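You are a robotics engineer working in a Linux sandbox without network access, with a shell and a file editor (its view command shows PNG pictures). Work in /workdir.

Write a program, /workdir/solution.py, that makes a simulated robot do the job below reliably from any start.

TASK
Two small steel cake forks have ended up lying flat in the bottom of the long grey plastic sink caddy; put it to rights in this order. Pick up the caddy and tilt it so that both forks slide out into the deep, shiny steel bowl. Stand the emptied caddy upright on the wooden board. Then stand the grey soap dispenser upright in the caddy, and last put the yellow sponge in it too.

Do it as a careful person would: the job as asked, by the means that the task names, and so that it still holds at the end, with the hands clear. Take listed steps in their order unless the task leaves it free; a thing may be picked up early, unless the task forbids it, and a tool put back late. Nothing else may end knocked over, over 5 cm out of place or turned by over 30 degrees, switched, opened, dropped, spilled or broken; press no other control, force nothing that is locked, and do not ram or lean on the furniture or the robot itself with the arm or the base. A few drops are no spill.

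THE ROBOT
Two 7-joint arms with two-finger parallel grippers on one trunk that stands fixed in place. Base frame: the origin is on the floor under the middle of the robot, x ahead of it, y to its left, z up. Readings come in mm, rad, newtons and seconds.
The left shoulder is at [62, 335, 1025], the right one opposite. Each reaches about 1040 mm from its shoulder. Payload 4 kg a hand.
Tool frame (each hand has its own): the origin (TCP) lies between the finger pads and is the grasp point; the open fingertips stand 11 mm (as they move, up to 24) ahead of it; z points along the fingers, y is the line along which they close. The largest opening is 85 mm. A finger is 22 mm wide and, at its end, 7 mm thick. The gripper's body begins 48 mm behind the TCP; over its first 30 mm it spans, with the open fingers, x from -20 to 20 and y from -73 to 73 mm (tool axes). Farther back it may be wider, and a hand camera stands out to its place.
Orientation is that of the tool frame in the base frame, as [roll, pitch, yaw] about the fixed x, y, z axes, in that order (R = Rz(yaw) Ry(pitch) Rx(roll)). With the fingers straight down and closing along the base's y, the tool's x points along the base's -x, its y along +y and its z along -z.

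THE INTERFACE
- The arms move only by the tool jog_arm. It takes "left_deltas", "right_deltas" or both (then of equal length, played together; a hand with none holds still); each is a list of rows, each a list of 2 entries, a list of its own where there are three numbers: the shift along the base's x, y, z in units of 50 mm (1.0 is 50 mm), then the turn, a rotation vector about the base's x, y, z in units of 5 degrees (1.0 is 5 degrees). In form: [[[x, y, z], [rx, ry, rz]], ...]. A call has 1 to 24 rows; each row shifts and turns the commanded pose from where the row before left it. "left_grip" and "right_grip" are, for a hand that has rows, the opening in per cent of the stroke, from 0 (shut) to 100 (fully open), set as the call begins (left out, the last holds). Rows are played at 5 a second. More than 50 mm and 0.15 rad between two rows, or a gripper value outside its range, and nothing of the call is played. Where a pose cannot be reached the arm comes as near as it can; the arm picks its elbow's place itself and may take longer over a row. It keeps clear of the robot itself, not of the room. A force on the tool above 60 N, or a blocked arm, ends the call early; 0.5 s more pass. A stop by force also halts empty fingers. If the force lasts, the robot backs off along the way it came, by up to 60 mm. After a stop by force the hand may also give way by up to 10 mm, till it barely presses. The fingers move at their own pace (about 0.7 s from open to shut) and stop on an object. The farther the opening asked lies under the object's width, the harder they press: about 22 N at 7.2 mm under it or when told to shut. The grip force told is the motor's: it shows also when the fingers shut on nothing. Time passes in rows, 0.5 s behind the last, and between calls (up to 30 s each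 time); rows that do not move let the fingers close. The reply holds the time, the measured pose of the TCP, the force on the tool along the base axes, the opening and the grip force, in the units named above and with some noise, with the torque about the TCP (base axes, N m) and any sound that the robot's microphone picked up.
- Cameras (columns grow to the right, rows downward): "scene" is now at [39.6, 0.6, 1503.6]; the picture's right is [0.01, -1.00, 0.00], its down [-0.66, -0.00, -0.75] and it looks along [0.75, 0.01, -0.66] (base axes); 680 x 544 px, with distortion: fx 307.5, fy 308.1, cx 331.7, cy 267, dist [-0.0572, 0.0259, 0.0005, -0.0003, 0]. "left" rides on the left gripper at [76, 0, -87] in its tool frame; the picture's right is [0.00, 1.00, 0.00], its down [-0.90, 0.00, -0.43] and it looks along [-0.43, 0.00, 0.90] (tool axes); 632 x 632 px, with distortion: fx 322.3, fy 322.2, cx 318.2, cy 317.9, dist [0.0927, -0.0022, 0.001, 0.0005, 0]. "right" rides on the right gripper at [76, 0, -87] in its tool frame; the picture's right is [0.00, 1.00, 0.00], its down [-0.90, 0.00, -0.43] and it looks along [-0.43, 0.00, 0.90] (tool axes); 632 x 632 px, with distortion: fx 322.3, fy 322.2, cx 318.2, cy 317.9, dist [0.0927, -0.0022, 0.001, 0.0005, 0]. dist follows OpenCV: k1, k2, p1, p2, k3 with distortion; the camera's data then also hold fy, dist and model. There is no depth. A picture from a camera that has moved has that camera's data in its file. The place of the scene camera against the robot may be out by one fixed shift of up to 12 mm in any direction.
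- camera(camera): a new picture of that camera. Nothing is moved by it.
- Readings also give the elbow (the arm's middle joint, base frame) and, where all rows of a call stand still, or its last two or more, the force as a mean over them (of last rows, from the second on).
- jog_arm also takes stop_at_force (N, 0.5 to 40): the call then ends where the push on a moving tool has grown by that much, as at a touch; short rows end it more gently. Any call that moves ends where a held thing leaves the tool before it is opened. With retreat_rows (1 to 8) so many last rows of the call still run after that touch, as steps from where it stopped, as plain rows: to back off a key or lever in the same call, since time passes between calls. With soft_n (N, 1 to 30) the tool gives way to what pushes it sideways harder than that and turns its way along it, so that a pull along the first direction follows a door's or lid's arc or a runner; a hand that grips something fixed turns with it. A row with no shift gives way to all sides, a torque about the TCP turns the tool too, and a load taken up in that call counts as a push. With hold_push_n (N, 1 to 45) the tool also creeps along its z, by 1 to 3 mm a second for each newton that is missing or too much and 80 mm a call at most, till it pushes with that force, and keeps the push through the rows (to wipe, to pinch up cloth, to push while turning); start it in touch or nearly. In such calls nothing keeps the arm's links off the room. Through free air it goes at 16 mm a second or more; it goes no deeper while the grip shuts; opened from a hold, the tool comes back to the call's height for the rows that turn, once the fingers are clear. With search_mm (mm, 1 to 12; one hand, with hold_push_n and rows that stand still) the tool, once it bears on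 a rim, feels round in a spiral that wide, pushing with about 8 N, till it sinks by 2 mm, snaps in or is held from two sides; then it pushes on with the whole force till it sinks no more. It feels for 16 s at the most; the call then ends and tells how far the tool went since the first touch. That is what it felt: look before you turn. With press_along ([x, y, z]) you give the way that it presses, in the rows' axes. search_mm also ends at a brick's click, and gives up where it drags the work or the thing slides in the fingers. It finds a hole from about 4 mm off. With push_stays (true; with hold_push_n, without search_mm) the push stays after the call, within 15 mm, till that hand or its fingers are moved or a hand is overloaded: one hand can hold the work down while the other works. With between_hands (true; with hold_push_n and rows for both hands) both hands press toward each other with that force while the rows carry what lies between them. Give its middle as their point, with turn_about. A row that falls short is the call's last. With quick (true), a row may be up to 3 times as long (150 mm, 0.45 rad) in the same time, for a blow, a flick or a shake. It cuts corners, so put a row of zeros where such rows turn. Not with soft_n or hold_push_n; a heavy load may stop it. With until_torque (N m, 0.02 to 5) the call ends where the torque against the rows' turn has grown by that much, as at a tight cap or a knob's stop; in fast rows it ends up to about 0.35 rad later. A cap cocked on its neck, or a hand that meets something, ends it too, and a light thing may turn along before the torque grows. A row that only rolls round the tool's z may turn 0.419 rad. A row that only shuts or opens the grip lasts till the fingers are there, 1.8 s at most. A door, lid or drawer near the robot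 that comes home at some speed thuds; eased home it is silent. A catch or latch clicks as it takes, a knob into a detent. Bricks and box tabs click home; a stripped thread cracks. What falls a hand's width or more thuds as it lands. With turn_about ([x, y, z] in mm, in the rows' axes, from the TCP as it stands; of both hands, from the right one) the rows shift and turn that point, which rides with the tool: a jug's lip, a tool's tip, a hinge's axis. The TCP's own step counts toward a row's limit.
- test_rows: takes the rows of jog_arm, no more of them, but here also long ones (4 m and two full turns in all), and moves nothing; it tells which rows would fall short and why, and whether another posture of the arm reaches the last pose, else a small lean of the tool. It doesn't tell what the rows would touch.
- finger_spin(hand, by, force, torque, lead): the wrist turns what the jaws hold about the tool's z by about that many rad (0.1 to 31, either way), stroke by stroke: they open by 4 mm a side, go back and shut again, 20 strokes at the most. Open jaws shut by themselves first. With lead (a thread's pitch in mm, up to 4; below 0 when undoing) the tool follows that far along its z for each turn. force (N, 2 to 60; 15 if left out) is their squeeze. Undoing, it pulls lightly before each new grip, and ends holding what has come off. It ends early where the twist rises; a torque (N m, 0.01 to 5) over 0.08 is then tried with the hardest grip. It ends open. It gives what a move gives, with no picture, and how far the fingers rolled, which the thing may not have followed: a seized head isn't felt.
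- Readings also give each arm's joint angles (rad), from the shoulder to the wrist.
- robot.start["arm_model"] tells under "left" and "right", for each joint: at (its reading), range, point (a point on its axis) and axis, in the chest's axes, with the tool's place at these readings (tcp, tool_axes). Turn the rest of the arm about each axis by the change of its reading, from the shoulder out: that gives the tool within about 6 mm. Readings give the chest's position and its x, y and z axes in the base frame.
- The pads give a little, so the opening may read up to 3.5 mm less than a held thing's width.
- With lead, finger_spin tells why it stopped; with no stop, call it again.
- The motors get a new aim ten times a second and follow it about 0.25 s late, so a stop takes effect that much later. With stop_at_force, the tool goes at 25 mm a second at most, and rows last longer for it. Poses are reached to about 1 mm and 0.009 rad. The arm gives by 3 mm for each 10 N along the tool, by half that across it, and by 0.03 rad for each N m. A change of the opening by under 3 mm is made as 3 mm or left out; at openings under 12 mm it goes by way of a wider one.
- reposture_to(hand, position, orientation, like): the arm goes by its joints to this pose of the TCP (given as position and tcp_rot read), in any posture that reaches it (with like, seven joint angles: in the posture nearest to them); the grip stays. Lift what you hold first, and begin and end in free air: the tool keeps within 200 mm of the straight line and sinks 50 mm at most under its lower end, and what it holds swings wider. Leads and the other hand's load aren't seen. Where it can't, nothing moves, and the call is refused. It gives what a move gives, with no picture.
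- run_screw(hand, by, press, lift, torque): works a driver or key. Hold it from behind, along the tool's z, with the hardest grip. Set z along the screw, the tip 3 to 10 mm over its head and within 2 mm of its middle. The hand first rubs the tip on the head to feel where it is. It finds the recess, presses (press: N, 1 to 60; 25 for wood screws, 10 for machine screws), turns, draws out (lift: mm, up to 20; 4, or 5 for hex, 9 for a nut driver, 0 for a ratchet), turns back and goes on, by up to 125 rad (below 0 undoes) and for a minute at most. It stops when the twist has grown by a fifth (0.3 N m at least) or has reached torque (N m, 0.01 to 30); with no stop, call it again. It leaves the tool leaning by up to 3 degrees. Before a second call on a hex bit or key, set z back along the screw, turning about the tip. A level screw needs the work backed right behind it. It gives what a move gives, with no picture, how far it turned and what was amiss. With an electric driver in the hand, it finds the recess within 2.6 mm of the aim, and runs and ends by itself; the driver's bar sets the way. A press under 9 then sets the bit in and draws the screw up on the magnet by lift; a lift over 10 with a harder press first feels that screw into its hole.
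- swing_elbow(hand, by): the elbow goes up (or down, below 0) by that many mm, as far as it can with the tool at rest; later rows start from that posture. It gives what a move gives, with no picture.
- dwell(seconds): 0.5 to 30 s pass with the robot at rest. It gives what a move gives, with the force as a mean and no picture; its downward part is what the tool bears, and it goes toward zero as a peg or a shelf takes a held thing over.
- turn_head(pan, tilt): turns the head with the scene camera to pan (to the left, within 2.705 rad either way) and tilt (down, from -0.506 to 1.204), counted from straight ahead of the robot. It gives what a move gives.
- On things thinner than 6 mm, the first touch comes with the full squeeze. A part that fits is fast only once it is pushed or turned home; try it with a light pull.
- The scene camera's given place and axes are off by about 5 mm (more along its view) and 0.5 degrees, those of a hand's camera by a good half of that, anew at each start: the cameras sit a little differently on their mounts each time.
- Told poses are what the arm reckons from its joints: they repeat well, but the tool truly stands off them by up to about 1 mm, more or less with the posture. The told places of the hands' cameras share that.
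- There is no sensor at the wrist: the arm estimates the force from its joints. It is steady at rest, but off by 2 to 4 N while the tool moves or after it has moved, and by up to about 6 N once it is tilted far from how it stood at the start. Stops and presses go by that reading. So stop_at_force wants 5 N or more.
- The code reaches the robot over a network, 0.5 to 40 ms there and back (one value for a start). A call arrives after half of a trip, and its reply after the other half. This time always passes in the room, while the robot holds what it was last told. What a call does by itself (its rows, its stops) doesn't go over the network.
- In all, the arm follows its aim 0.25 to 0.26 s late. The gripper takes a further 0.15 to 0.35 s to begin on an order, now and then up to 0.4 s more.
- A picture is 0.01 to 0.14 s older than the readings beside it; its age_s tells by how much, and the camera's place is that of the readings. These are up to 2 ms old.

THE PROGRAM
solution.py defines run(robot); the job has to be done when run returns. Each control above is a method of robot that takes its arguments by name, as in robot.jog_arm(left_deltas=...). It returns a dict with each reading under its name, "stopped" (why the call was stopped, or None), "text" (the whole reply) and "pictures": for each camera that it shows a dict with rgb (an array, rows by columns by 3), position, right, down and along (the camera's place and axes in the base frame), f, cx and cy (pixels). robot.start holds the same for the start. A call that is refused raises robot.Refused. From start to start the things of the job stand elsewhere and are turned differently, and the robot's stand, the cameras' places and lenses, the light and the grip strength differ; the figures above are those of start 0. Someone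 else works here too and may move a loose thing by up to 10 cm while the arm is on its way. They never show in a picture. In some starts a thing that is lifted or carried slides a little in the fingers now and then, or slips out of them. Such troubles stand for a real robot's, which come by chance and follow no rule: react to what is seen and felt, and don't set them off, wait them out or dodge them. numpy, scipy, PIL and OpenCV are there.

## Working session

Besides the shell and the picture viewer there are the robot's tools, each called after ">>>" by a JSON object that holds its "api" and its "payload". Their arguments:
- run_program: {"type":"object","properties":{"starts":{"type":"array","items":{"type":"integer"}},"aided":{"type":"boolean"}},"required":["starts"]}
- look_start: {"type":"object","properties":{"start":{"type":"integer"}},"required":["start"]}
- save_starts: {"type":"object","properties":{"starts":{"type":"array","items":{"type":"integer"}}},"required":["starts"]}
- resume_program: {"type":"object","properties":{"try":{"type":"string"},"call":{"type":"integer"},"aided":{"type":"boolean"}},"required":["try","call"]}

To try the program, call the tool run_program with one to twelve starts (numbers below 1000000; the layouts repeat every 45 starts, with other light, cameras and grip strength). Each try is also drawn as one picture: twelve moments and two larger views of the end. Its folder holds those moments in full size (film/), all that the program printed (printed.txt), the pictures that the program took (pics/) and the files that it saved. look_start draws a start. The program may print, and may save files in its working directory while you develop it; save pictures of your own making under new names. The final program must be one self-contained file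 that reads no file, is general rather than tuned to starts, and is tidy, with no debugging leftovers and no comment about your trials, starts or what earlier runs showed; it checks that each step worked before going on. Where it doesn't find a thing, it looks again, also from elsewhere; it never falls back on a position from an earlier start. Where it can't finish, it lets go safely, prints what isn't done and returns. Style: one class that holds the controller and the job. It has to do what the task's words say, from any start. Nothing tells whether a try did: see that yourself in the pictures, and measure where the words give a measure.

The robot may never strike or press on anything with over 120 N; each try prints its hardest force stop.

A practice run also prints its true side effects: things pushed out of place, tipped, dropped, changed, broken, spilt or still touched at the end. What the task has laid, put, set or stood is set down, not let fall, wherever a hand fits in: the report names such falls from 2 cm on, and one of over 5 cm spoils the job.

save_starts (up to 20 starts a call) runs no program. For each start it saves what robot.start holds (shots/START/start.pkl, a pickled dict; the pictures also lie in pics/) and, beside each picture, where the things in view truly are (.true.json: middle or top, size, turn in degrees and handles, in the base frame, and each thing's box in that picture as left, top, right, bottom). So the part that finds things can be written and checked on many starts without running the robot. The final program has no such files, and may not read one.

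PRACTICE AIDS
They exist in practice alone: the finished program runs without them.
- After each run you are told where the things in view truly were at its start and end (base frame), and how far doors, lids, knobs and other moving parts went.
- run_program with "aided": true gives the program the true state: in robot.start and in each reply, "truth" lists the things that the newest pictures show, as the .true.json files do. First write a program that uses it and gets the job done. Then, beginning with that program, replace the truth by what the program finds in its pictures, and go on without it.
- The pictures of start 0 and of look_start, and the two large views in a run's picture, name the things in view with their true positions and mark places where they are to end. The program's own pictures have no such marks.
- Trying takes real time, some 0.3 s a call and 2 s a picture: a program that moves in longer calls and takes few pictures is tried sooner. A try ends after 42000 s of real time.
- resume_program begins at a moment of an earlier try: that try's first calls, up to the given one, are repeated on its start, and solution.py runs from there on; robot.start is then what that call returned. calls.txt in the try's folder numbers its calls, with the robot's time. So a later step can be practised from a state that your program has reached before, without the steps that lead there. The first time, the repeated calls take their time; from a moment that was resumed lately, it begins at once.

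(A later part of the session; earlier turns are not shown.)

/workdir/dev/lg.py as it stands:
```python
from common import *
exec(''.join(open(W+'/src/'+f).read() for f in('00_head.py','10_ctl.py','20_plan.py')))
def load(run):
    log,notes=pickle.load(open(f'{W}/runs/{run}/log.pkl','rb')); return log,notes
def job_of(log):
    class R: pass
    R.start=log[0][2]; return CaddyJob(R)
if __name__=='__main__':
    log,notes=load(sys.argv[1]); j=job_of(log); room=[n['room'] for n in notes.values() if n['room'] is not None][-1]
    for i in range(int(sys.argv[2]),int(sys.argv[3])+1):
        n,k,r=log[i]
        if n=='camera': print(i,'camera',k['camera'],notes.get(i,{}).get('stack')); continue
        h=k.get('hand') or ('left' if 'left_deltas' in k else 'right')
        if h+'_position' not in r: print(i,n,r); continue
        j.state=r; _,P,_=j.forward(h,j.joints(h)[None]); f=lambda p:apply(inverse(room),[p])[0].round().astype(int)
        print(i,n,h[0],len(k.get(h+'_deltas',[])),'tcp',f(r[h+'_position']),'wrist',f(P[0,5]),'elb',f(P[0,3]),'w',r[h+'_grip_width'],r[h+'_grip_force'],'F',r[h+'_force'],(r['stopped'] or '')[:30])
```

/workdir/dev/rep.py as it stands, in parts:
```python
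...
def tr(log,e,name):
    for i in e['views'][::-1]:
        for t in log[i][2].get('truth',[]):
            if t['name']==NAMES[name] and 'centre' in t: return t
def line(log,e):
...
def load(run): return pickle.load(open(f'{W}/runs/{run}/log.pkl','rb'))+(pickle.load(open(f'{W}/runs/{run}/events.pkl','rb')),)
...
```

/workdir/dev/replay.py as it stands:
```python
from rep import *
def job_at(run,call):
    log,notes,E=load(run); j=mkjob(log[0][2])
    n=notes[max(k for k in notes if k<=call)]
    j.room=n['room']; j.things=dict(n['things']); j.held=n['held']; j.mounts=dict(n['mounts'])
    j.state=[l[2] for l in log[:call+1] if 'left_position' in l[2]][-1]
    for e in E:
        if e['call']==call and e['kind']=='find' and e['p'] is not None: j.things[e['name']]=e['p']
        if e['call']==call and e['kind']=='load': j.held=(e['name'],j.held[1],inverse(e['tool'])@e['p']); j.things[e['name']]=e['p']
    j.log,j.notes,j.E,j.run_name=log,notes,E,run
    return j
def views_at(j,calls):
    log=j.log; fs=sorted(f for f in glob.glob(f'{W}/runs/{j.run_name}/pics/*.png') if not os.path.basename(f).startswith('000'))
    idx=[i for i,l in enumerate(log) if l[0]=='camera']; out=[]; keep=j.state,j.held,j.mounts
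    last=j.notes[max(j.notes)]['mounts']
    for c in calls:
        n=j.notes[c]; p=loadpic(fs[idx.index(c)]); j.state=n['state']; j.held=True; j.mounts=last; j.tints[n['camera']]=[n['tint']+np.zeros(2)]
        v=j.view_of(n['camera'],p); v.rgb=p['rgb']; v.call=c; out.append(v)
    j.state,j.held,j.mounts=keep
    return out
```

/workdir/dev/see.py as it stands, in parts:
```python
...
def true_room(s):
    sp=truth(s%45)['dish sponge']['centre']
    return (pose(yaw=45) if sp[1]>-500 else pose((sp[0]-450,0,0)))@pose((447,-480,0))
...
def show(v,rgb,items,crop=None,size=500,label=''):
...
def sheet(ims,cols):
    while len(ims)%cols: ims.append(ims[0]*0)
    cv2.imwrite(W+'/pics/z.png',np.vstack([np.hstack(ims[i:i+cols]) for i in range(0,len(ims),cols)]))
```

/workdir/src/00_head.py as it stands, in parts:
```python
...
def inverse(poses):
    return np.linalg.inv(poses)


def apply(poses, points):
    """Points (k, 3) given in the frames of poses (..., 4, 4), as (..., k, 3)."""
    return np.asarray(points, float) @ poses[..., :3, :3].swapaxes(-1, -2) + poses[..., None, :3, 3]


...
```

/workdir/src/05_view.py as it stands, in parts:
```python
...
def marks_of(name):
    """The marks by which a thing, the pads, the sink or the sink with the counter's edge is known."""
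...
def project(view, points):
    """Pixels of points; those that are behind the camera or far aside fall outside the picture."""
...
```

>>> {"api": "run_program", "payload": {"starts": [47,48,49,50,51,52,53,54,56,57], "aided": true}}

```text
start 47: the program ran to its end; ended at 295 s after 164 calls; force stops 0; side effects: none; picture: runs/012_start47/film.png
truly, at the start (base frame, mm): sink caddy middle [774.0, 16.0, 927.0], turned -132.0 degrees; small steel mixing bowl middle [652.0, 134.0, 956.0], turned -130.0 degrees; cake fork middle [784.0, 6.0, 907.0], turned -132.0 degrees; cake fork middle [763.0, 25.0, 907.0], turned -132.0 degrees; sandwich board middle [622.0, -232.0, 906.0], turned 128.0 degrees; washing-up liquid dispenser middle [889.0, 385.0, 962.0], turned 139.0 degrees; sink caddy top [774.0, 16.0, 906.0], turned -132.0 degrees; dish sponge middle [827.0, -191.0, 915.0]
truly, at the end (base frame, mm): sink caddy middle [621.0, -232.0, 939.0], turned 128.0 degrees; small steel mixing bowl middle [652.0, 134.0, 956.0], turned -129.0 degrees; cake fork middle [692.0, 127.0, 964.0], turned 160.0 degrees; cake fork middle [669.0, 117.0, 957.0], turned 168.0 degrees; sandwich board middle [622.0, -232.0, 906.0], turned 128.0 degrees; washing-up liquid dispenser middle [586.0, -186.0, 980.0], turned 127.0 degrees; sink caddy top [621.0, -232.0, 918.0], turned 128.0 degrees; dish sponge middle [639.0, -252.0, 933.0]; blue dish cloth middle [252.0, 559.0, 916.0], its own corners [[170.0, 519.0, 901.0], [274.0, 482.0, 902.0], [372.0, 554.0, 901.0], [201.0, 667.0, 924.0]], 51% lying open; soap pump middle [598.0, -177.0, 1072.0], slid to -0.0 (shut 0.0, open 14.0); water glass middle [580.0, -453.0, 963.0], turned -20.0 degrees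; black patterned coffee cup middle [377.0, -641.0, 931.0], turned -26.0 degrees; tap spout middle [675.0, 533.0, 1117.0], turned to 0.0 degrees (shut -35.0, open 50.0); glass water jug middle [572.0, -580.0, 1008.0], turned -155.0 degrees; black patterned coffee saucer middle [370.0, -638.0, 908.0], turned -45.0 degrees
truly, parts that move: tap spout turns from -35 (shut) to 50 (open) degrees: 0 at the start, 0 to 0 on the way, 0 at the end; kitchen tap lever turns from 0 (shut) to 48 (open) degrees: -0 at the start, -0 to -0 on the way, -0 at the end; soap pump slides from 0 (shut) to 14 (open) mm: -0 at the start, -0 to -0 on the way, -0 at the end; corner drawer slides from 0 (shut) to 379 (open) mm: 0 at the start, 0 to 0 on the way, 0 at the end; plate wall cupboard door turns from 0 (shut) to 92 (open) degrees: 0 at the start, 0 to 0 on the way, 0 at the end; glass wall cupboard door turns from 0 (shut) to 92 (open) degrees: 0 at the start, 0 to 0 on the way, 0 at the end

start 48: the program ran to its end; ended at 238 s after 144 calls; force stops 0; side effects: none; picture: runs/012_start48/film.png
truly, at the start (base frame, mm): sink caddy middle [485.0, -639.0, 927.0], turned 109.0 degrees; small steel mixing bowl middle [453.0, -415.0, 956.0], turned -175.0 degrees; cake fork middle [472.0, -644.0, 907.0], turned 109.0 degrees; cake fork middle [498.0, -634.0, 907.0], turned 109.0 degrees; sandwich board middle [168.0, -570.0, 906.0], turned -3.0 degrees; washing-up liquid dispenser middle [863.0, -289.0, 962.0], turned -98.0 degrees; sink caddy top [485.0, -639.0, 906.0], turned 109.0 degrees; dish sponge middle [350.0, -720.0, 915.0]; hob spark button middle [455.0, 375.0, 964.0], slid to -0.0 (shut 0.0, open 3.0); front left hob knob middle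 [535.0, 375.0, 970.0], turned to 0.0 degrees (shut 0.0, open 160.0); blue dish cloth middle [474.0, 217.0, 916.0], its own corners [[387.0, 247.0, 901.0], [435.0, 147.0, 902.0], [554.0, 129.0, 901.0], [514.0, 329.0, 924.0]], 51% lying open; steel soup pot lid middle [555.0, 555.0, 1089.0], turned -90.0 degrees; back left hob knob middle [620.0, 375.0, 970.0], turned to 0.0 degrees (shut 0.0, open 160.0); steel soup pot middle [555.0, 555.0, 1027.0], turned -90.0 degrees; front right hob knob middle [705.0, 375.0, 970.0], turned to 0.0 degrees (shut 0.0, open 160.0); hob drawer middle [576.0, 379.0, 764.0], slid to 0.0 (shut 0.0, open 379.0)
truly, at the end (base frame, mm): sink caddy middle [164.0, -571.0, 939.0], turned -4.0 degrees; small steel mixing bowl middle [453.0, -415.0, 956.0], turned -175.0 degrees; cake fork middle [452.0, -389.0, 957.0], turned -67.0 degrees; cake fork middle [472.0, -408.0, 953.0], turned -133.0 degrees; sandwich board middle [168.0, -570.0, 906.0], turned -3.0 degrees; washing-up liquid dispenser middle [114.0, -572.0, 980.0], turned 101.0 degrees; sink caddy top [164.0, -571.0, 918.0], turned -4.0 degrees; dish sponge middle [199.0, -570.0, 933.0]; hob spark button middle [455.0, 375.0, 964.0], slid to -0.0 (shut 0.0, open 3.0); steel soup pot lid middle [555.0, 555.0, 1089.0], turned -90.0 degrees; front left hob knob middle [535.0, 375.0, 970.0], turned to 0.0 degrees (shut 0.0, open 160.0); soap pump middle [129.0, -569.0, 1072.0], slid to -0.0 (shut 0.0, open 14.0); steel soup pot middle [555.0, 555.0, 1027.0], turned -90.0 degrees; back left hob knob middle [620.0, 375.0, 970.0], turned to 0.0 degrees (shut 0.0, open 160.0); blue dish cloth middle [474.0, 217.0, 916.0], its own corners [[387.0, 247.0, 901.0], [435.0, 147.0, 902.0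], [554.0, 129.0, 901.0], [514.0, 329.0, 924.0]], 51% lying open; front right hob knob middle [705.0, 375.0, 970.0], turned to 0.0 degrees (shut 0.0, open 160.0)
truly, parts that move: hob spark button slides from 0 (shut) to 3 (open) mm: -0 at the start, -0 to -0 on the way, -0 at the end; front left hob knob turns from 0 (shut) to 160 (open) degrees: 0 at the start, 0 to 0 on the way, 0 at the end; back left hob knob turns from 0 (shut) to 160 (open) degrees: 0 at the start, 0 to 0 on the way, 0 at the end; front right hob knob turns from 0 (shut) to 160 (open) degrees: 0 at the start, 0 to 0 on the way, 0 at the end; hob drawer slides from 0 (shut) to 379 (open) mm: 0 at the start, 0 to 0 on the way, 0 at the end; tap spout turns from -35 (shut) to 50 (open) degrees: 0 at the start, 0 to 0 on the way, 0 at the end; soap pump slides from 0 (shut) to 14 (open) mm: -0 at the start, -0 to -0 on the way, -0 at the end; kitchen tap lever turns from 0 (shut) to 48 (open) degrees: -0 at the start, -0 to -0 on the way, -0 at the end

start 49: the program ran to its end; ended at 248 s after 145 calls; force stops 0; side effects: none; picture: runs/012_start49/film.png
truly, at the start (base frame, mm): sink caddy middle [516.0, -615.0, 927.0], turned -107.0 degrees; small steel mixing bowl middle [517.0, -387.0, 956.0], turned 137.0 degrees; cake fork middle [529.0, -619.0, 907.0], turned -107.0 degrees; sandwich board middle [246.0, -617.0, 906.0], turned 175.0 degrees; washing-up liquid dispenser middle [868.0, -244.0, 963.0], turned -46.0 degrees; dish sponge middle [400.0, -720.0, 915.0]; hob spark button middle [505.0, 375.0, 964.0], slid to -0.0 (shut 0.0, open 3.0); front left hob knob middle [585.0, 375.0, 970.0], turned to 0.0 degrees (shut 0.0, open 160.0); blue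 dish cloth middle [524.0, 217.0, 916.0], its own corners [[437.0, 247.0, 901.0], [485.0, 147.0, 902.0], [604.0, 129.0, 901.0], [564.0, 329.0, 924.0]], 51% lying open; steel soup pot lid middle [605.0, 555.0, 1089.0], turned -90.0 degrees; back left hob knob middle [670.0, 375.0, 970.0], turned to 0.0 degrees (shut 0.0, open 160.0); steel soup pot middle [605.0, 555.0, 1027.0], turned -90.0 degrees; front right hob knob middle [755.0, 375.0, 970.0], turned to 0.0 degrees (shut 0.0, open 160.0); hob drawer middle [626.0, 379.0, 764.0], slid to 0.0 (shut 0.0, open 379.0)
truly, at the end (base frame, mm): sink caddy middle [249.0, -616.0, 939.0], turned 174.0 degrees; small steel mixing bowl middle [517.0, -387.0, 956.0], turned 137.0 degrees; cake fork middle [493.0, -427.0, 965.0], turned -157.0 degrees; cake fork middle [509.0, -398.0, 953.0], turned -145.0 degrees; sandwich board middle [246.0, -617.0, 906.0], turned 175.0 degrees; washing-up liquid dispenser middle [194.0, -613.0, 980.0], turned 145.0 degrees; sink caddy top [249.0, -616.0, 918.0], turned 174.0 degrees; dish sponge middle [277.0, -619.0, 933.0]; soap pump middle [202.0, -600.0, 1072.0], slid to -0.0 (shut 0.0, open 14.0); hob spark button middle [505.0, 375.0, 964.0], slid to -0.0 (shut 0.0, open 3.0); front left hob knob middle [585.0, 375.0, 970.0], turned to 0.0 degrees (shut 0.0, open 160.0); steel soup pot lid middle [605.0, 555.0, 1089.0], turned -90.0 degrees; steel soup pot middle [605.0, 555.0, 1027.0], turned -90.0 degrees; blue dish cloth middle [524.0, 217.0, 916.0], its own corners [[437.0, 247.0, 901.0], [485.0, 147.0, 902.0], [604.0, 129.0, 901.0], [564.0, 329.0, 924.0]], 51% lying open; back left hob knob middle [670.0, 375.0, 970.0], turned to 0.0 degrees (shut 0.0, open 160.0)
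truly, parts that move: hob spark button slides from 0 (shut) to 3 (open) mm: -0 at the start, -0 to -0 on the way, -0 at the end; front left hob knob turns from 0 (shut) to 160 (open) degrees: 0 at the start, 0 to 0 on the way, 0 at the end; back left hob knob turns from 0 (shut) to 160 (open) degrees: 0 at the start, 0 to 0 on the way, 0 at the end; front right hob knob turns from 0 (shut) to 160 (open) degrees: 0 at the start, 0 to 0 on the way, 0 at the end; hob drawer slides from 0 (shut) to 379 (open) mm: 0 at the start, 0 to 0 on the way, 0 at the end; soap pump slides from 0 (shut) to 14 (open) mm: -0 at the start, -0 to -0 on the way, -0 at the end; tap spout turns from -35 (shut) to 50 (open) degrees: 0 at the start, 0 to 0 on the way, 0 at the end; kitchen tap lever turns from 0 (shut) to 48 (open) degrees: -0 at the start, -0 to -0 on the way, -0 at the end

start 50: the program ran to its end; ended at 291 s after 160 calls; force stops 0; side effects: none; picture: runs/012_start50/film.png
truly, at the start (base frame, mm): sink caddy middle [844.0, -23.0, 927.0], turned -58.0 degrees; small steel mixing bowl middle [675.0, 92.0, 956.0], turned 47.0 degrees; cake fork middle [856.0, -15.0, 907.0], turned -58.0 degrees; sandwich board middle [626.0, -211.0, 906.0], turned 48.0 degrees; washing-up liquid dispenser middle [779.0, 221.0, 962.0], turned -178.0 degrees; dish sponge middle [827.0, -191.0, 915.0]
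truly, at the end (base frame, mm): sink caddy middle [633.0, -216.0, 939.0], turned -134.0 degrees; small steel mixing bowl middle [675.0, 92.0, 956.0], turned 47.0 degrees; cake fork middle [648.0, 117.0, 963.0], turned -52.0 degrees; sandwich board middle [626.0, -211.0, 906.0], turned 48.0 degrees; washing-up liquid dispenser middle [673.0, -174.0, 980.0], turned 164.0 degrees; sink caddy top [633.0, -216.0, 918.0], turned -134.0 degrees; dish sponge middle [615.0, -239.0, 933.0]; blue dish cloth middle [252.0, 559.0, 916.0], its own corners [[170.0, 519.0, 901.0], [274.0, 482.0, 902.0], [372.0, 554.0, 901.0], [201.0, 667.0, 924.0]], 51% lying open; water glass middle [580.0, -453.0, 963.0], turned -20.0 degrees; black patterned coffee cup middle [377.0, -641.0, 931.0], turned -26.0 degrees; tap spout middle [675.0, 533.0, 1117.0], turned to 0.0 degrees (shut -35.0, open 50.0); glass water jug middle [572.0, -580.0, 1008.0], turned -155.0 degrees; black patterned coffee saucer middle [370.0, -638.0, 908.0], turned -45.0 degrees
truly, parts that move: tap spout turns from -35 (shut) to 50 (open) degrees: 0 at the start, 0 to 0 on the way, 0 at the end; soap pump slides from 0 (shut) to 14 (open) mm: -0 at the start, -0 to -0 on the way, -0 at the end; kitchen tap lever turns from 0 (shut) to 48 (open) degrees: -0 at the start, -0 to -0 on the way, -0 at the end; corner drawer slides from 0 (shut) to 379 (open) mm: 0 at the start, 0 to 0 on the way, 0 at the end

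start 51: the program ran to its end; ended at 297 s after 172 calls; force stops 0; side effects: soap bottle tipped; soap bottle was dropped, not set down; picture: runs/012_start51/film.png
truly, at the start (base frame, mm): sink caddy middle [561.0, -605.0, 927.0], turned -168.0 degrees; small steel mixing bowl middle [600.0, -402.0, 956.0], turned -90.0 degrees; cake fork middle [564.0, -619.0, 907.0], turned -168.0 degrees; cake fork middle [558.0, -591.0, 907.0], turned -168.0 degrees; sandwich board middle [303.0, -590.0, 906.0], turned 120.0 degrees; washing-up liquid dispenser middle [960.0, -271.0, 962.0], turned 147.0 degrees; dish sponge middle [450.0, -720.0, 915.0]; hob spark button middle [555.0, 375.0, 964.0], slid to -0.0 (shut 0.0, open 3.0); front left hob knob middle [635.0, 375.0, 970.0], turned to 0.0 degrees (shut 0.0, open 160.0); blue dish cloth middle [574.0, 217.0, 916.0], its own corners [[487.0, 247.0, 901.0], [535.0, 147.0, 902.0], [654.0, 129.0, 901.0], [614.0, 329.0, 924.0]], 51% lying open; steel soup pot lid middle [655.0, 555.0, 1089.0], turned -90.0 degrees; steel soup pot middle [655.0, 555.0, 1027.0], turned -90.0 degrees; back left hob knob middle [720.0, 375.0, 970.0], turned to 0.0 degrees (shut 0.0, open 160.0)
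truly, at the end (base frame, mm): sink caddy middle [302.0, -582.0, 939.0], turned 105.0 degrees; small steel mixing bowl middle [600.0, -402.0, 956.0], turned -90.0 degrees; cake fork middle [596.0, -384.0, 953.0], turned 74.0 degrees; cake fork middle [610.0, -385.0, 954.0], turned -100.0 degrees; sandwich board middle [303.0, -590.0, 906.0], turned 120.0 degrees; washing-up liquid dispenser middle [984.0, -289.0, 927.0], turned 178.0 degrees; sink caddy top [302.0, -582.0, 918.0], turned 105.0 degrees; dish sponge middle [450.0, -720.0, 915.0]; front left hob knob middle [635.0, 375.0, 970.0], turned to 0.0 degrees (shut 0.0, open 160.0); blue dish cloth middle [574.0, 217.0, 916.0], its own corners [[487.0, 247.0, 901.0], [535.0, 147.0, 902.0], [654.0, 129.0, 901.0], [614.0, 329.0, 924.0]], 51% lying open; steel soup pot middle [655.0, 555.0, 1027.0], turned -90.0 degrees; back left hob knob middle [720.0, 375.0, 970.0], turned to 0.0 degrees (shut 0.0, open 160.0)
truly, parts that move: hob spark button slides from 0 (shut) to 3 (open) mm: -0 at the start, -0 to -0 on the way, -0 at the end; front left hob knob turns from 0 (shut) to 160 (open) degrees: 0 at the start, 0 to 0 on the way, 0 at the end; back left hob knob turns from 0 (shut) to 160 (open) degrees: 0 at the start, 0 to 0 on the way, 0 at the end; tap spout turns from -35 (shut) to 50 (open) degrees: 0 at the start, 0 to 0 on the way, 0 at the end; soap pump slides from 0 (shut) to 14 (open) mm: -0 at the start, -0 to -0 on the way, -0 at the end; kitchen tap lever turns from 0 (shut) to 48 (open) degrees: -0 at the start, -0 to -0 on the way, -0 at the end; corner drawer slides from 0 (shut) to 379 (open) mm: 0 at the start, 0 to 0 on the way, 0 at the end
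STOPPED 91 jog_arm stopped in row 6 (right hand): the held thing left the tool; the comma
Trying again: the dispenser slipped out.
Trying again: no way to reach the dispenser.
Trying again: no way to reach the dispenser.
Trying again: no way to reach the dispenser.
Trying again: no way to reach the dispenser.
Trying again: no way to reach the dispenser.
Trying again: no way to reach the dispenser.
Trying again: no way to reach the dispenser.
Not done: the dispenser is not in its place

start 52: the program ran to its end; ended at 292 s after 163 calls; force stops 0; side effects: none; picture: runs/012_start52/film.png
truly, at the start (base frame, mm): sink caddy middle [810.0, 0.0, 927.0], turned -143.0 degrees; small steel mixing bowl middle [649.0, 134.0, 956.0], turned 14.0 degrees; cake fork middle [819.0, -11.0, 907.0], turned -143.0 degrees; cake fork middle [802.0, 11.0, 907.0], turned -143.0 degrees; sandwich board middle [651.0, -249.0, 906.0], turned -123.0 degrees; washing-up liquid dispenser middle [805.0, 247.0, 962.0], turned -98.0 degrees; sink caddy top [810.0, 0.0, 906.0], turned -143.0 degrees; dish sponge middle [827.0, -191.0, 915.0]
truly, at the end (base frame, mm): sink caddy middle [649.0, -246.0, 939.0], turned -122.0 degrees; small steel mixing bowl middle [649.0, 134.0, 956.0], turned 14.0 degrees; cake fork middle [654.0, 157.0, 955.0], turned -69.0 degrees; cake fork middle [663.0, 129.0, 953.0], turned -174.0 degrees; sandwich board middle [651.0, -249.0, 906.0], turned -123.0 degrees; washing-up liquid dispenser middle [619.0, -293.0, 980.0], turned -113.0 degrees; sink caddy top [649.0, -246.0, 918.0], turned -122.0 degrees; dish sponge middle [667.0, -220.0, 933.0]; soap pump middle [605.0, -287.0, 1072.0], slid to -0.0 (shut 0.0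, open 14.0); blue dish cloth middle [252.0, 559.0, 916.0], its own corners [[170.0, 519.0, 901.0], [274.0, 482.0, 902.0], [372.0, 554.0, 901.0], [201.0, 667.0, 924.0]], 51% lying open; water glass middle [580.0, -453.0, 963.0], turned -20.0 degrees; black patterned coffee cup middle [377.0, -641.0, 931.0], turned -26.0 degrees; tap spout middle [675.0, 533.0, 1117.0], turned to 0.0 degrees (shut -35.0, open 50.0); glass water jug middle [572.0, -580.0, 1008.0], turned -155.0 degrees; black patterned coffee saucer middle [370.0, -638.0, 908.0], turned -45.0 degrees
truly, parts that move: tap spout turns from -35 (shut) to 50 (open) degrees: 0 at the start, 0 to 0 on the way, 0 at the end; soap pump slides from 0 (shut) to 14 (open) mm: -0 at the start, -0 to -0 on the way, -0 at the end; kitchen tap lever turns from 0 (shut) to 48 (open) degrees: -0 at the start, -0 to -0 on the way, -0 at the end; corner drawer slides from 0 (shut) to 379 (open) mm: 0 at the start, 0 to 0 on the way, 0 at the end; plate wall cupboard door turns from 0 (shut) to 92 (open) degrees: 0 at the start, 0 to 0 on the way, 0 at the end

start 53: the program ran to its end; ended at 275 s after 151 calls; force stops 0; side effects: none; picture: runs/012_start53/film.png
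truly, at the start (base frame, mm): sink caddy middle [887.0, -65.0, 927.0], turned 5.0 degrees; small steel mixing bowl middle [681.0, 117.0, 956.0], turned 40.0 degrees; cake fork middle [885.0, -51.0, 907.0], turned 5.0 degrees; cake fork middle [888.0, -79.0, 907.0], turned 5.0 degrees; sandwich board middle [647.0, -233.0, 906.0], turned 66.0 degrees; washing-up liquid dispenser middle [841.0, 416.0, 963.0], turned -124.0 degrees; sink caddy top [887.0, -65.0, 906.0], turned 5.0 degrees; dish sponge middle [827.0, -191.0, 915.0]
truly, at the end (base frame, mm): sink caddy middle [650.0, -239.0, 939.0], turned -85.0 degrees; small steel mixing bowl middle [681.0, 117.0, 956.0], turned 40.0 degrees; cake fork middle [666.0, 109.0, 952.0], turned -162.0 degrees; sandwich board middle [647.0, -233.0, 906.0], turned 66.0 degrees; washing-up liquid dispenser middle [651.0, -183.0, 980.0], turned -145.0 degrees; sink caddy top [650.0, -239.0, 918.0], turned -85.0 degrees; dish sponge middle [657.0, -270.0, 933.0]; blue dish cloth middle [252.0, 559.0, 916.0], its own corners [[170.0, 519.0, 901.0], [274.0, 482.0, 902.0], [372.0, 554.0, 901.0], [201.0, 667.0, 924.0]], 51% lying open; water glass middle [580.0, -453.0, 963.0], turned -20.0 degrees; black patterned coffee cup middle [377.0, -641.0, 931.0], turned -26.0 degrees; soap pump middle [643.0, -171.0, 1072.0], slid to -0.0 (shut 0.0, open 14.0); tap spout middle [675.0, 533.0, 1117.0], turned to 0.0 degrees (shut -35.0, open 50.0); glass water jug middle [572.0, -580.0, 1008.0], turned -155.0 degrees; black patterned coffee saucer middle [370.0, -638.0, 908.0], turned -45.0 degrees
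truly, parts that move: tap spout turns from -35 (shut) to 50 (open) degrees: 0 at the start, 0 to 0 on the way, 0 at the end; kitchen tap lever turns from 0 (shut) to 48 (open) degrees: -0 at the start, -0 to -0 on the way, -0 at the end; soap pump slides from 0 (shut) to 14 (open) mm: -0 at the start, -0 to -0 on the way, -0 at the end; corner drawer slides from 0 (shut) to 379 (open) mm: 0 at the start, 0 to 0 on the way, 0 at the end

start 54: the program ran to its end; ended at 352 s after 200 calls; force stops 0; side effects: none; picture: runs/012_start54/film.png
truly, at the start (base frame, mm): sink caddy middle [874.0, 3.0, 927.0], turned 146.0 degrees; small steel mixing bowl middle [635.0, 126.0, 956.0], turned 132.0 degrees; cake fork middle [866.0, -9.0, 907.0], turned 146.0 degrees; cake fork middle [882.0, 15.0, 907.0], turned 146.0 degrees; sandwich board middle [622.0, -198.0, 906.0], turned 67.0 degrees; washing-up liquid dispenser middle [875.0, 434.0, 963.0], turned 23.0 degrees; sink caddy top [874.0, 3.0, 906.0], turned 146.0 degrees; dish sponge middle [827.0, -191.0, 915.0]
truly, at the end (base frame, mm): sink caddy middle [624.0, -199.0, 939.0], turned 67.0 degrees; small steel mixing bowl middle [635.0, 126.0, 956.0], turned 132.0 degrees; cake fork middle [631.0, 110.0, 951.0], turned 69.0 degrees; cake fork middle [644.0, 91.0, 961.0], turned 63.0 degrees; sandwich board middle [622.0, -198.0, 906.0], turned 67.0 degrees; washing-up liquid dispenser middle [649.0, -148.0, 980.0], turned 119.0 degrees; sink caddy top [624.0, -199.0, 918.0], turned 67.0 degrees; dish sponge middle [616.0, -228.0, 933.0]; blue dish cloth middle [252.0, 559.0, 916.0], its own corners [[170.0, 519.0, 901.0], [274.0, 482.0, 902.0], [372.0, 554.0, 901.0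], [201.0, 667.0, 924.0]], 51% lying open; water glass middle [580.0, -453.0, 963.0], turned -20.0 degrees; black patterned coffee cup middle [377.0, -641.0, 931.0], turned -26.0 degrees; tap spout middle [675.0, 533.0, 1117.0], turned to 0.0 degrees (shut -35.0, open 50.0); glass water jug middle [572.0, -580.0, 1008.0], turned -155.0 degrees; black patterned coffee saucer middle [370.0, -638.0, 908.0], turned -45.0 degrees
truly, parts that move: tap spout turns from -35 (shut) to 50 (open) degrees: 0 at the start, 0 to 0 on the way, 0 at the end; plate wall cupboard door turns from 0 (shut) to 92 (open) degrees: 0 at the start, 0 to 0 on the way, 0 at the end; kitchen tap lever turns from 0 (shut) to 48 (open) degrees: -0 at the start, -0 to -0 on the way, -0 at the end; soap pump slides from 0 (shut) to 14 (open) mm: -0 at the start, -0 to -0 on the way, -0 at the end; corner drawer slides from 0 (shut) to 379 (open) mm: 0 at the start, 0 to 0 on the way, 0 at the end
STOPPED 100 jog_arm stopped in row 5 (left hand): the held thing left the tool; the comman
Trying again: the dispenser slid in the fingers.

start 56: the program ran to its end; ended at 279 s after 158 calls; force stops 0; side effects: none; picture: runs/012_start56/film.png
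truly, at the start (base frame, mm): sink caddy middle [747.0, -10.0, 927.0], turned 45.0 degrees; small steel mixing bowl middle [651.0, 95.0, 956.0], turned -51.0 degrees; cake fork middle [737.0, 0.0, 907.0], turned 45.0 degrees; cake fork middle [757.0, -20.0, 907.0], turned 45.0 degrees; sandwich board middle [599.0, -235.0, 906.0], turned 137.0 degrees; washing-up liquid dispenser middle [880.0, 441.0, 963.0], turned -104.0 degrees; sink caddy top [747.0, -10.0, 906.0], turned 45.0 degrees; dish sponge middle [827.0, -191.0, 915.0]
truly, at the end (base frame, mm): sink caddy middle [597.0, -236.0, 939.0], turned -44.0 degrees; small steel mixing bowl middle [651.0, 95.0, 956.0], turned -51.0 degrees; cake fork middle [641.0, 79.0, 953.0], turned -152.0 degrees; cake fork middle [633.0, 97.0, 952.0], turned -155.0 degrees; sandwich board middle [599.0, -235.0, 906.0], turned 137.0 degrees; washing-up liquid dispenser middle [559.0, -195.0, 980.0], turned -124.0 degrees; sink caddy top [597.0, -236.0, 918.0], turned -44.0 degrees; dish sponge middle [619.0, -257.0, 933.0]; soap pump middle [546.0, -186.0, 1072.0], slid to -0.0 (shut 0.0, open 14.0); blue dish cloth middle [252.0, 559.0, 916.0], its own corners [[170.0, 519.0, 901.0], [274.0, 482.0, 902.0], [372.0, 554.0, 901.0], [201.0, 667.0, 924.0]], 51% lying open; water glass middle [580.0, -453.0, 963.0], turned -20.0 degrees; black patterned coffee cup middle [377.0, -641.0, 931.0], turned -26.0 degrees; tap spout middle [675.0, 533.0, 1117.0], turned to 0.0 degrees (shut -35.0, open 50.0); glass water jug middle [572.0, -580.0, 1008.0], turned -155.0 degrees; black patterned coffee saucer middle [370.0, -638.0, 908.0], turned -45.0 degrees
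truly, parts that move: tap spout turns from -35 (shut) to 50 (open) degrees: 0 at the start, 0 to 0 on the way, 0 at the end; kitchen tap lever turns from 0 (shut) to 48 (open) degrees: -0 at the start, -0 to -0 on the way, -0 at the end; soap pump slides from 0 (shut) to 14 (open) mm: -0 at the start, -0 to -0 on the way, -0 at the end; corner drawer slides from 0 (shut) to 379 (open) mm: 0 at the start, 0 to 0 on the way, 0 at the end; glass wall cupboard door turns from 0 (shut) to 92 (open) degrees: 0 at the start, 0 to 0 on the way, 0 at the end; corner wall cupboard door turns from 0 (shut) to 92 (open) degrees: 0 at the start, 0 to 0 on the way, 0 at the end
REFUSED reposture_to it found no way there; nothing moved

start 57: the program ran to its end; ended at 336 s after 185 calls; force stops 0; side effects: none; picture: runs/012_start57/film.png
truly, at the start (base frame, mm): sink caddy middle [738.0, -66.0, 927.0], turned 50.0 degrees; small steel mixing bowl middle [635.0, 104.0, 956.0], turned -36.0 degrees; cake fork middle [727.0, -57.0, 907.0], turned 50.0 degrees; cake fork middle [749.0, -75.0, 907.0], turned 50.0 degrees; sandwich board middle [547.0, -268.0, 906.0], turned -124.0 degrees; washing-up liquid dispenser middle [843.0, 310.0, 962.0], turned -180.0 degrees; sink caddy top [738.0, -66.0, 906.0], turned 50.0 degrees; dish sponge middle [827.0, -191.0, 915.0]; blue dish cloth middle [252.0, 560.0, 916.0], its own corners [[170.0, 519.0, 901.0], [274.0, 482.0, 902.0], [371.0, 554.0, 901.0], [201.0, 667.0, 924.0]], 51% lying open; tap spout middle [674.0, 533.0, 1117.0], turned to 0.0 degrees (shut -35.0, open 50.0); kitchen tap lever middle [753.0, 512.0, 967.0], turned to -0.0 degrees (shut 0.0, open 48.0)
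truly, at the end (base frame, mm): sink caddy middle [550.0, -263.0, 939.0], turned 56.0 degrees; small steel mixing bowl middle [635.0, 104.0, 956.0], turned -36.0 degrees; cake fork middle [618.0, 63.0, 969.0], turned -147.0 degrees; cake fork middle [598.0, 78.0, 965.0], turned -154.0 degrees; sandwich board middle [547.0, -268.0, 906.0], turned -124.0 degrees; washing-up liquid dispenser middle [520.0, -311.0, 980.0], turned 55.0 degrees; sink caddy top [550.0, -263.0, 918.0], turned 56.0 degrees; dish sponge middle [569.0, -239.0, 933.0]; soap pump middle [533.0, -319.0, 1072.0], slid to -0.0 (shut 0.0, open 14.0); blue dish cloth middle [252.0, 560.0, 916.0], its own corners [[170.0, 519.0, 901.0], [274.0, 482.0, 902.0], [371.0, 554.0, 901.0], [201.0, 667.0, 924.0]], 51% lying open; water glass middle [580.0, -452.0, 963.0], turned -20.0 degrees; black patterned coffee cup middle [378.0, -641.0, 931.0], turned -26.0 degrees; tap spout middle [674.0, 533.0, 1117.0], turned to 0.0 degrees (shut -35.0, open 50.0); glass water jug middle [573.0, -579.0, 1008.0], turned -155.0 degrees; black patterned coffee saucer middle [370.0, -638.0, 908.0], turned -45.0 degrees
truly, parts that move: tap spout turns from -35 (shut) to 50 (open) degrees: 0 at the start, 0 to 0 on the way, 0 at the end; kitchen tap lever turns from 0 (shut) to 48 (open) degrees: -0 at the start, -0 to -0 on the way, -0 at the end; soap pump slides from 0 (shut) to 14 (open) mm: -0 at the start, -0 to -0 on the way, -0 at the end; corner drawer slides from 0 (shut) to 379 (open) mm: 0 at the start, 0 to 0 on the way, 0 at the end
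STOPPED 95 jog_arm stopped in row 6 (left hand): the held thing left the tool; the comman
Trying again: the dispenser slipped out.
```

```bash
cd /workdir/dev && export OMP_NUM_THREADS=1; python rep.py 012 | cut -c1-150 | uniq -f1 | head -60; python lg.py 012_start51 84 96 | grep -v camera | cut -c1-150; python lg.py 012_start54 93 110 | grep -v camera| cut -c1-150; python lg.py 012_start57 88 99 | grep -v camera| cut -c1-150; sed -n 84,92p ../runs/012_start51/calls.txt | tr '\n' ';'
```

```text
== 012_start47 cpu 48
 149 load    sponge    v3 w=35 good=[32 50 52] seen=36 tilt=3/None err=[ 5  3 -7] before=[ 0  0 -3] chg=8
 153 lower   gap=6.4 True
== 012_start48 cpu 43
  19 find    dispenser v5 s=0.52 err=[ 3 -1  1]
  38 find    bowl      v3 s=0.70 err=[ 6 -5  0] before=[ 3 -2  0] chg=4
  44 load    caddy     v3 w=6 good=[350 391] seen=619 tilt=85/88 err=[-5  0 -4] before=[-1  2  0] chg=5
  51 load    caddy     v3 w=6 good=[324 373] seen=569 tilt=119/121 err=[-7  1 -1] before=[-5  2 -3] chg=4
  58 load    caddy     v3 w=6 good=[254 244 243] seen=397 tilt=0/4 err=[-9 -1 -1] before=[-9 -1 -1] chg=0
  94 find    caddy     v3 s=0.61 err=[ 3 -6  1] before=[ 3 -2  1] chg=4
 134 lower   gap=-6.3 True
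== 012_start49 cpu 46
  97 find    caddy     v3 s=0.42 err=[ 1 -3  0] before=[1 0 0] chg=3
== 012_start50 cpu 47
  62 load    caddy     v3 w=6 good=[171 221] seen=379 tilt=1/4 err=[ 3  1 -9] before=[0 1 3] chg=13
  66 lower   gap=7.6 True
== 012_start51 cpu 77
  61 load    caddy     v3 w=6 good=[330 394 403] seen=562 tilt=4/4 err=[9 1 5] before=[2 1 1] chg=10
 108 options dispenser n=0 
== 012_start52 cpu 49
  45 load    caddy     v3 w=6 good=[645 663 655] seen=985 tilt=77/79 err=[-6  2 -4] before=[-6  2 -4] chg=0
  51 load    caddy     v3 w=6 good=[644 689 684] seen=1039 tilt=88/89 err=[-8  2 -5] before=[-8  2 -5] chg=0
== 012_start53 cpu 46
== 012_start54 cpu 58
 103 load    dispenser v3 w=29 good=[0] seen=0 tilt=0/53 err=[ 49 -68  -7] before=[ 49 -68  -7] chg=0
 106 lower   gap=-8.7 True
 144 load    dispenser v3 w=23 good=[0] seen=0 tilt=0/0 err=[ 6  1 -5] before=[ 6  1 -5] chg=0
 147 lower   gap=6.3 True
== 012_start56 cpu 46
  57 forks   n=106
== 012_start57 cpu 62
 134 load    dispenser v3 w=55 good=[0] seen=0 tilt=0/0 err=[ 7 -1 -5] before=[ 7 -1 -5] chg=0
 137 lower   gap=13.5 True
84 jog_arm r 9 tcp [515 212 972] wrist [ 226  178 1077] elb [ -29   83 1236] w 76.5 0.1 F [0.5, 0.0, 3.8] 
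85 jog_arm r 4 tcp [515 212 972] wrist [ 226  176 1078] elb [ -29   81 1235] w 55.0 41.1 F [-0.4, 0.1, 1.9] 
86 jog_arm r 5 tcp [ 514  212 1008] wrist [ 225  176 1113] elb [ -41   95 1258] w 55.0 41.0 F [2.1, -0.8, 0.0] 
90 jog_arm r 1 tcp [ 514  212 1007] wrist [ 225  177 1113] elb [ -41   95 1259] w 55.0 40.9 F [1.5, -0.8, 0.9] 
91 jog_arm r 6 tcp [ 515  213 1122] wrist [ 226  176 1228] elb [ -77  150 1310] w 12.5 1.5 F [2.4, 0.3, 1.2] stopped in row 6 (right hand):
92 jog_arm r 4 tcp [ 515  214 1122] wrist [ 226  177 1229] elb [ -76  152 1310] w 73.9 0.1 F [-0.2, -0.4, 3.9] 
93 jog_arm r 2 tcp [ 491  211 1131] wrist [ 202  174 1238] elb [ -96  142 1330] w 73.9 0.0 F [0.9, -0.2, 1.1] 
94 jog_arm r 2 tcp [ 468  207 1139] wrist [ 180  170 1246] elb [-115  132 1346] w 73.9 0.0 F [2.4, -0.5, 1.9] 
95 jog_arm r 2 tcp [ 445  205 1148] wrist [ 157  169 1254] elb [-135  124 1362] w 73.9 0.0 F [2.3, 0.7, 3.6] 
96 jog_arm r 2 tcp [ 422  201 1156] wrist [ 133  165 1262] elb [-156  116 1375] w 73.9 0.1 F [2.1, 0.5, 2.7] 
93 jog_arm l 8 tcp [481 171 972] wrist [ 236  282 1126] elb [ 104  508 1299] w 76.5 0.0 F [0.0, 0.5, -0.7] 
94 jog_arm l 4 tcp [481 171 972] wrist [ 236  282 1126] elb [ 103  508 1300] w 55.2 39.9 F [0.1, 0.1, -1.2] 
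95 jog_arm l 5 tcp [ 481  171 1007] wrist [ 237  282 1161] elb [  92  515 1315] w 55.2 39.5 F [2.4, 0.0, -2.0] 
99 jog_arm l 1 tcp [ 481  172 1007] wrist [ 236  283 1161] elb [  91  516 1315] w 55.2 39.5 F [2.0, 0.0, -2.1] 
100 jog_arm l 6 tcp [ 481  170 1083] wrist [ 237  280 1239] elb [  79  535 1335] w 29.1 10.9 F [0.3, -0.8, -1.6] stopped in row 5 (left hand): 
104 jog_arm l 1 tcp [ 481  171 1083] wrist [ 236  280 1238] elb [  79  535 1335] w 28.8 39.3 F [0.1, 0.0, -1.6] 
105 jog_arm l 20 tcp [480 171 985] wrist [ 237  286 1137] elb [  95  509 1308] w 9.6 31.6 F [-1.9, 0.8, -0.1] 
106 jog_arm l 11 tcp [481 171 964] wrist [ 237  285 1118] elb [ 101  503 1299] w 9.6 30.4 F [-1.0, -1.0, 0.6] 
107 jog_arm l 4 tcp [481 171 964] wrist [ 236  281 1119] elb [  99  500 1299] w 74.7 0.0 F [-1.0, -0.3, 1.2] 
108 jog_arm l 7 tcp [ 402  208 1014] wrist [ 157  318 1168] elb [  44  539 1362] w 74.7 0.1 F [-1.4, 2.6, -0.6] 
109 jog_arm l 4 tcp [ 402  208 1014] wrist [ 157  318 1168] elb [  44  538 1362] w 85.2 0.1 F [-1.4, 2.6, -0.6] 
110 reposture_to l 0 tcp [ 251  140 1091] wrist [ 114  362 1258] elb [ -48  580 1417] w 85.2 0.1 F [0.4, 1.0, -0.5] 
88 jog_arm l 9 tcp [370 100 972] wrist [ 158  299 1076] elb [ 130  530 1288] w 76.3 0.0 F [0.1, 2.3, 1.2] 
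89 jog_arm l 4 tcp [370 100 972] wrist [ 157  299 1077] elb [ 129  530 1289] w 55.3 31.6 F [-0.3, 1.8, 0.7] 
90 jog_arm l 5 tcp [ 371  100 1007] wrist [ 158  299 1112] elb [ 112  538 1311] w 55.3 31.5 F [-0.9, 0.2, -2.6] 
94 jog_arm l 1 tcp [ 370  100 1007] wrist [ 158  299 1111] elb [ 112  538 1311] w 55.3 31.8 F [-0.8, 0.4, -2.4] 
95 jog_arm l 6 tcp [ 371  101 1104] wrist [ 158  299 1210] elb [  49  550 1365] w 0.0 0.0 F [-1.3, 3.3, 1.2] stopped in row 6 (left hand): 
96 jog_arm l 4 tcp [ 371  101 1104] wrist [ 159  300 1210] elb [  50  550 1365] w 73.8 0.0 F [0.0, 3.0, 1.3] 
97 jog_arm l 2 tcp [ 354  117 1113] wrist [ 142  317 1219] elb [  35  565 1379] w 73.8 0.1 F [0.8, 0.4, 0.7] 
98 jog_arm l 2 tcp [ 336  132 1122] wrist [ 124  331 1227] elb [  19  578 1391] w 73.8 0.1 F [-0.3, 1.2, 0.3] 
99 jog_arm l 2 tcp [ 319  148 1129] wrist [ 107  347 1235] elb [   2  592 1402] w 73.8 0.1 F [-1.2, 2.1, 0.7] 
84 145.8 s jog_arm;85 147.7 s jog_arm;86 149.2 s jog_arm;87 149.2 s camera;88 149.2 s camera;89 149.3 s camera;90 150.3 s jog_arm;91 152.1 s jog_arm;92 154.6 s jog_arm;
```

View /workdir/runs/012_start51/film.png

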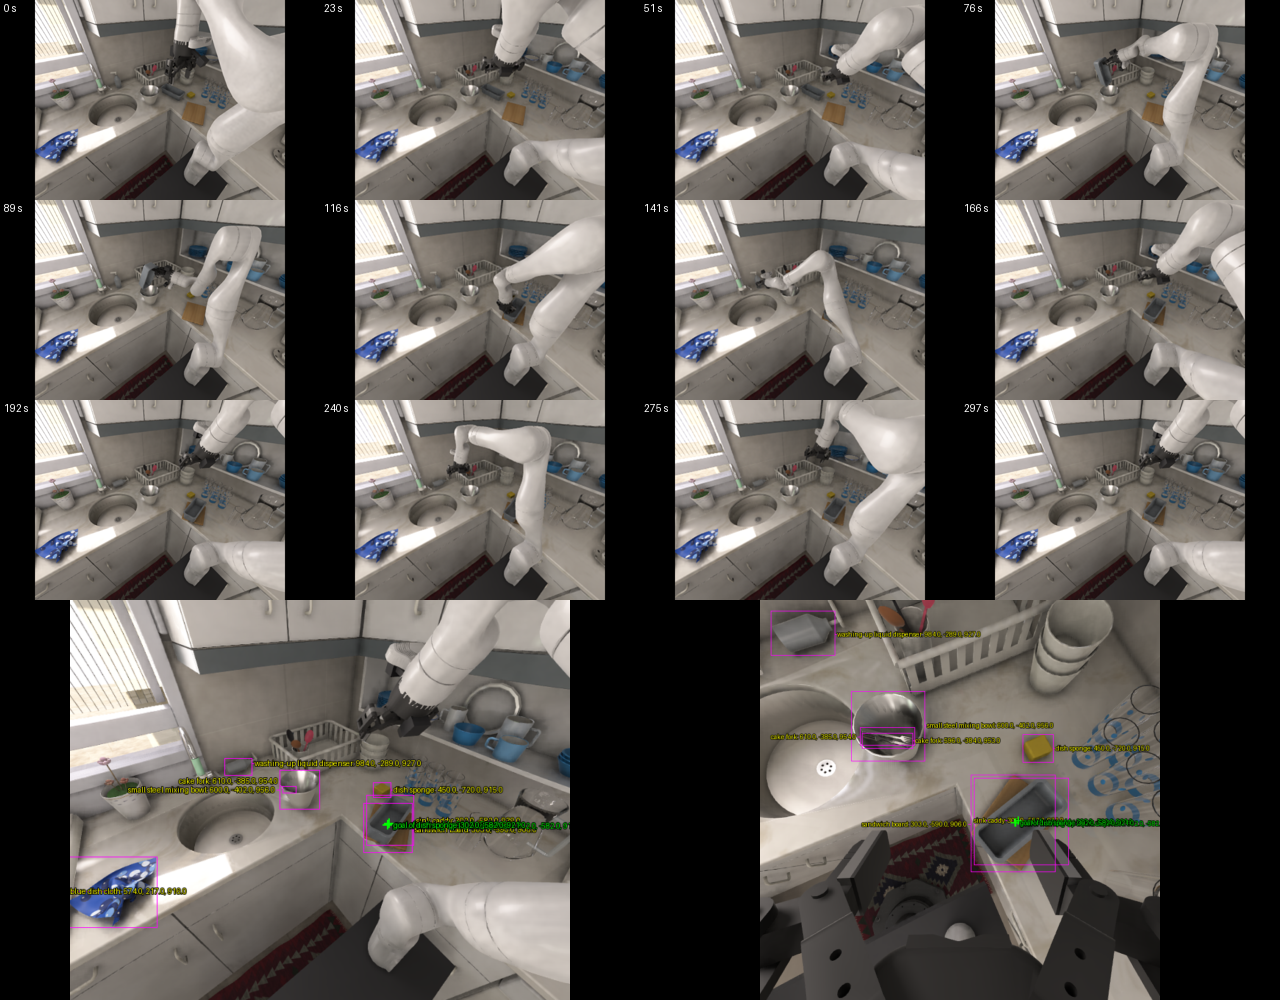

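```bash
cd /workdir/dev && export OMP_NUM_THREADS=1; cat > t2.py <<'EOF'
from replay import *
ims=[]
for run,calls in (('012_start54',(101,102,103)),('012_start54',None),('012_start51',None),('012_start57',None)):
    log,notes,E=load(run)
    if calls is None:
        stop=[i for i,l in enumerate(log) if 'left the tool' in (l[2].get('stopped') or '')][0]
        e=[e for e in E if e['kind']=='find' and e['name']=='dispenser' and e['call']>stop][0]; calls=e['views'][:2]+e['views'][-1:]; p=e['p']; print(line(log,e)[0])
    else: e=dict(views=calls); p=None
    j=job_at(run,calls[-1]); t=tr(log,e,'dispenser'); c=np.array(t['centre']); print(run,apply(inverse(j.room),[c]).round(),t['tilt'],t['yaw'])
    for v in views_at(j,calls): ims.append(show(v,v.rgb,[(marks_of('dispenser'),p,(0,0,255))] if p is not None else [],(c,420),330,f'{run} {v.camera}'))
sheet(ims,3)
EOF
python t2.py
```

```text
012_start54 [[ 436.  115. 1027.]] 53 20.0
 122 find    dispenser v4 s=0.60 err=[0 0 1] before=[ 35 109  36] chg=168
012_start54 [[380. 118. 927.]] 89 -156.0
 108 find    dispenser v4 s=0.63 err=[-1 -2  1]
012_start51 [[538. 194. 927.]] 89 178.0
 113 find    dispenser v4 s=0.65 err=[-3  1 -1]
012_start57 [[420. 137. 963.]] 0 123.0
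```

View /workdir/pics/z.png

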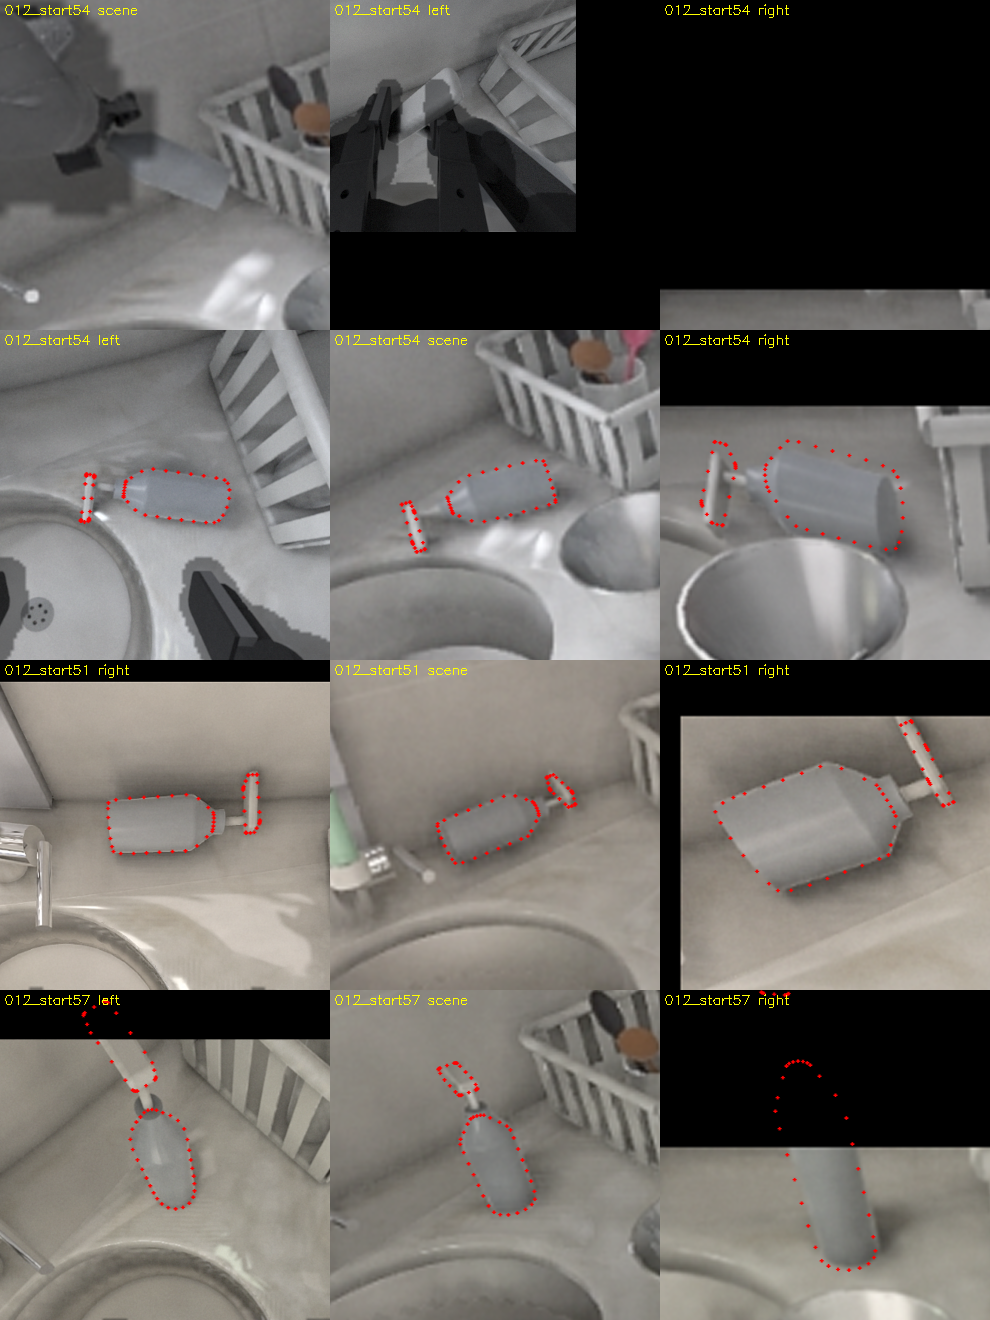

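```bash
cd /workdir/dev && export OMP_NUM_THREADS=1; cat > t3.py <<'EOF'
from replay import *
ims=[]
def draw(v,lines,c,size=660,ext=520):
    im=show(v,v.rgb,[],(c,ext),size,f'{v.camera}')
    u=project(v,c[None])[0]; k=max(size/(ext*v.focus[0]/np.linalg.norm(c-v.frame[:3,3])),size/640)
    for P,col in lines:
        for q in (project(v,apply(R,P))-u)*k+size/2: cv2.circle(im,tuple((q*8).astype(int).tolist()),9,col,-1,cv2.LINE_AA,3)
    return im
ys=np.arange(-20,520,15.); a=np.radians(np.arange(0,360,6))
circ=lambda r,z:np.c_[265+r*np.cos(a),348+r*np.sin(a),0*a+z]
L=[(np.c_[0*ys+580,ys,0*ys+900],(0,0,255)),(np.c_[0*ys+600,ys,0*ys+900],(0,255,0)),(circ(180,900),(255,0,0)),(circ(165,900),(255,255,0))]
for run in ('012_start51','012_start54'):
    log,notes,E=load(run); j=job_at(run,max(notes)); R=j.room; print((inverse(true_room(int(run[9:])))@R)[:2,3].round())
    cs=[i for i,n in notes.items() if 'look_at' in n['stack']]
    cs=[cs[2],[c for c in cs if c>100][0]]
    for v in views_at(j,cs): ims.append(draw(v,L,apply(R,[(400,280,900)])[0],600,640))
sheet(ims,2)
EOF
python t3.py
```

```text
[-1. -3.]
[-2.  0.]
```

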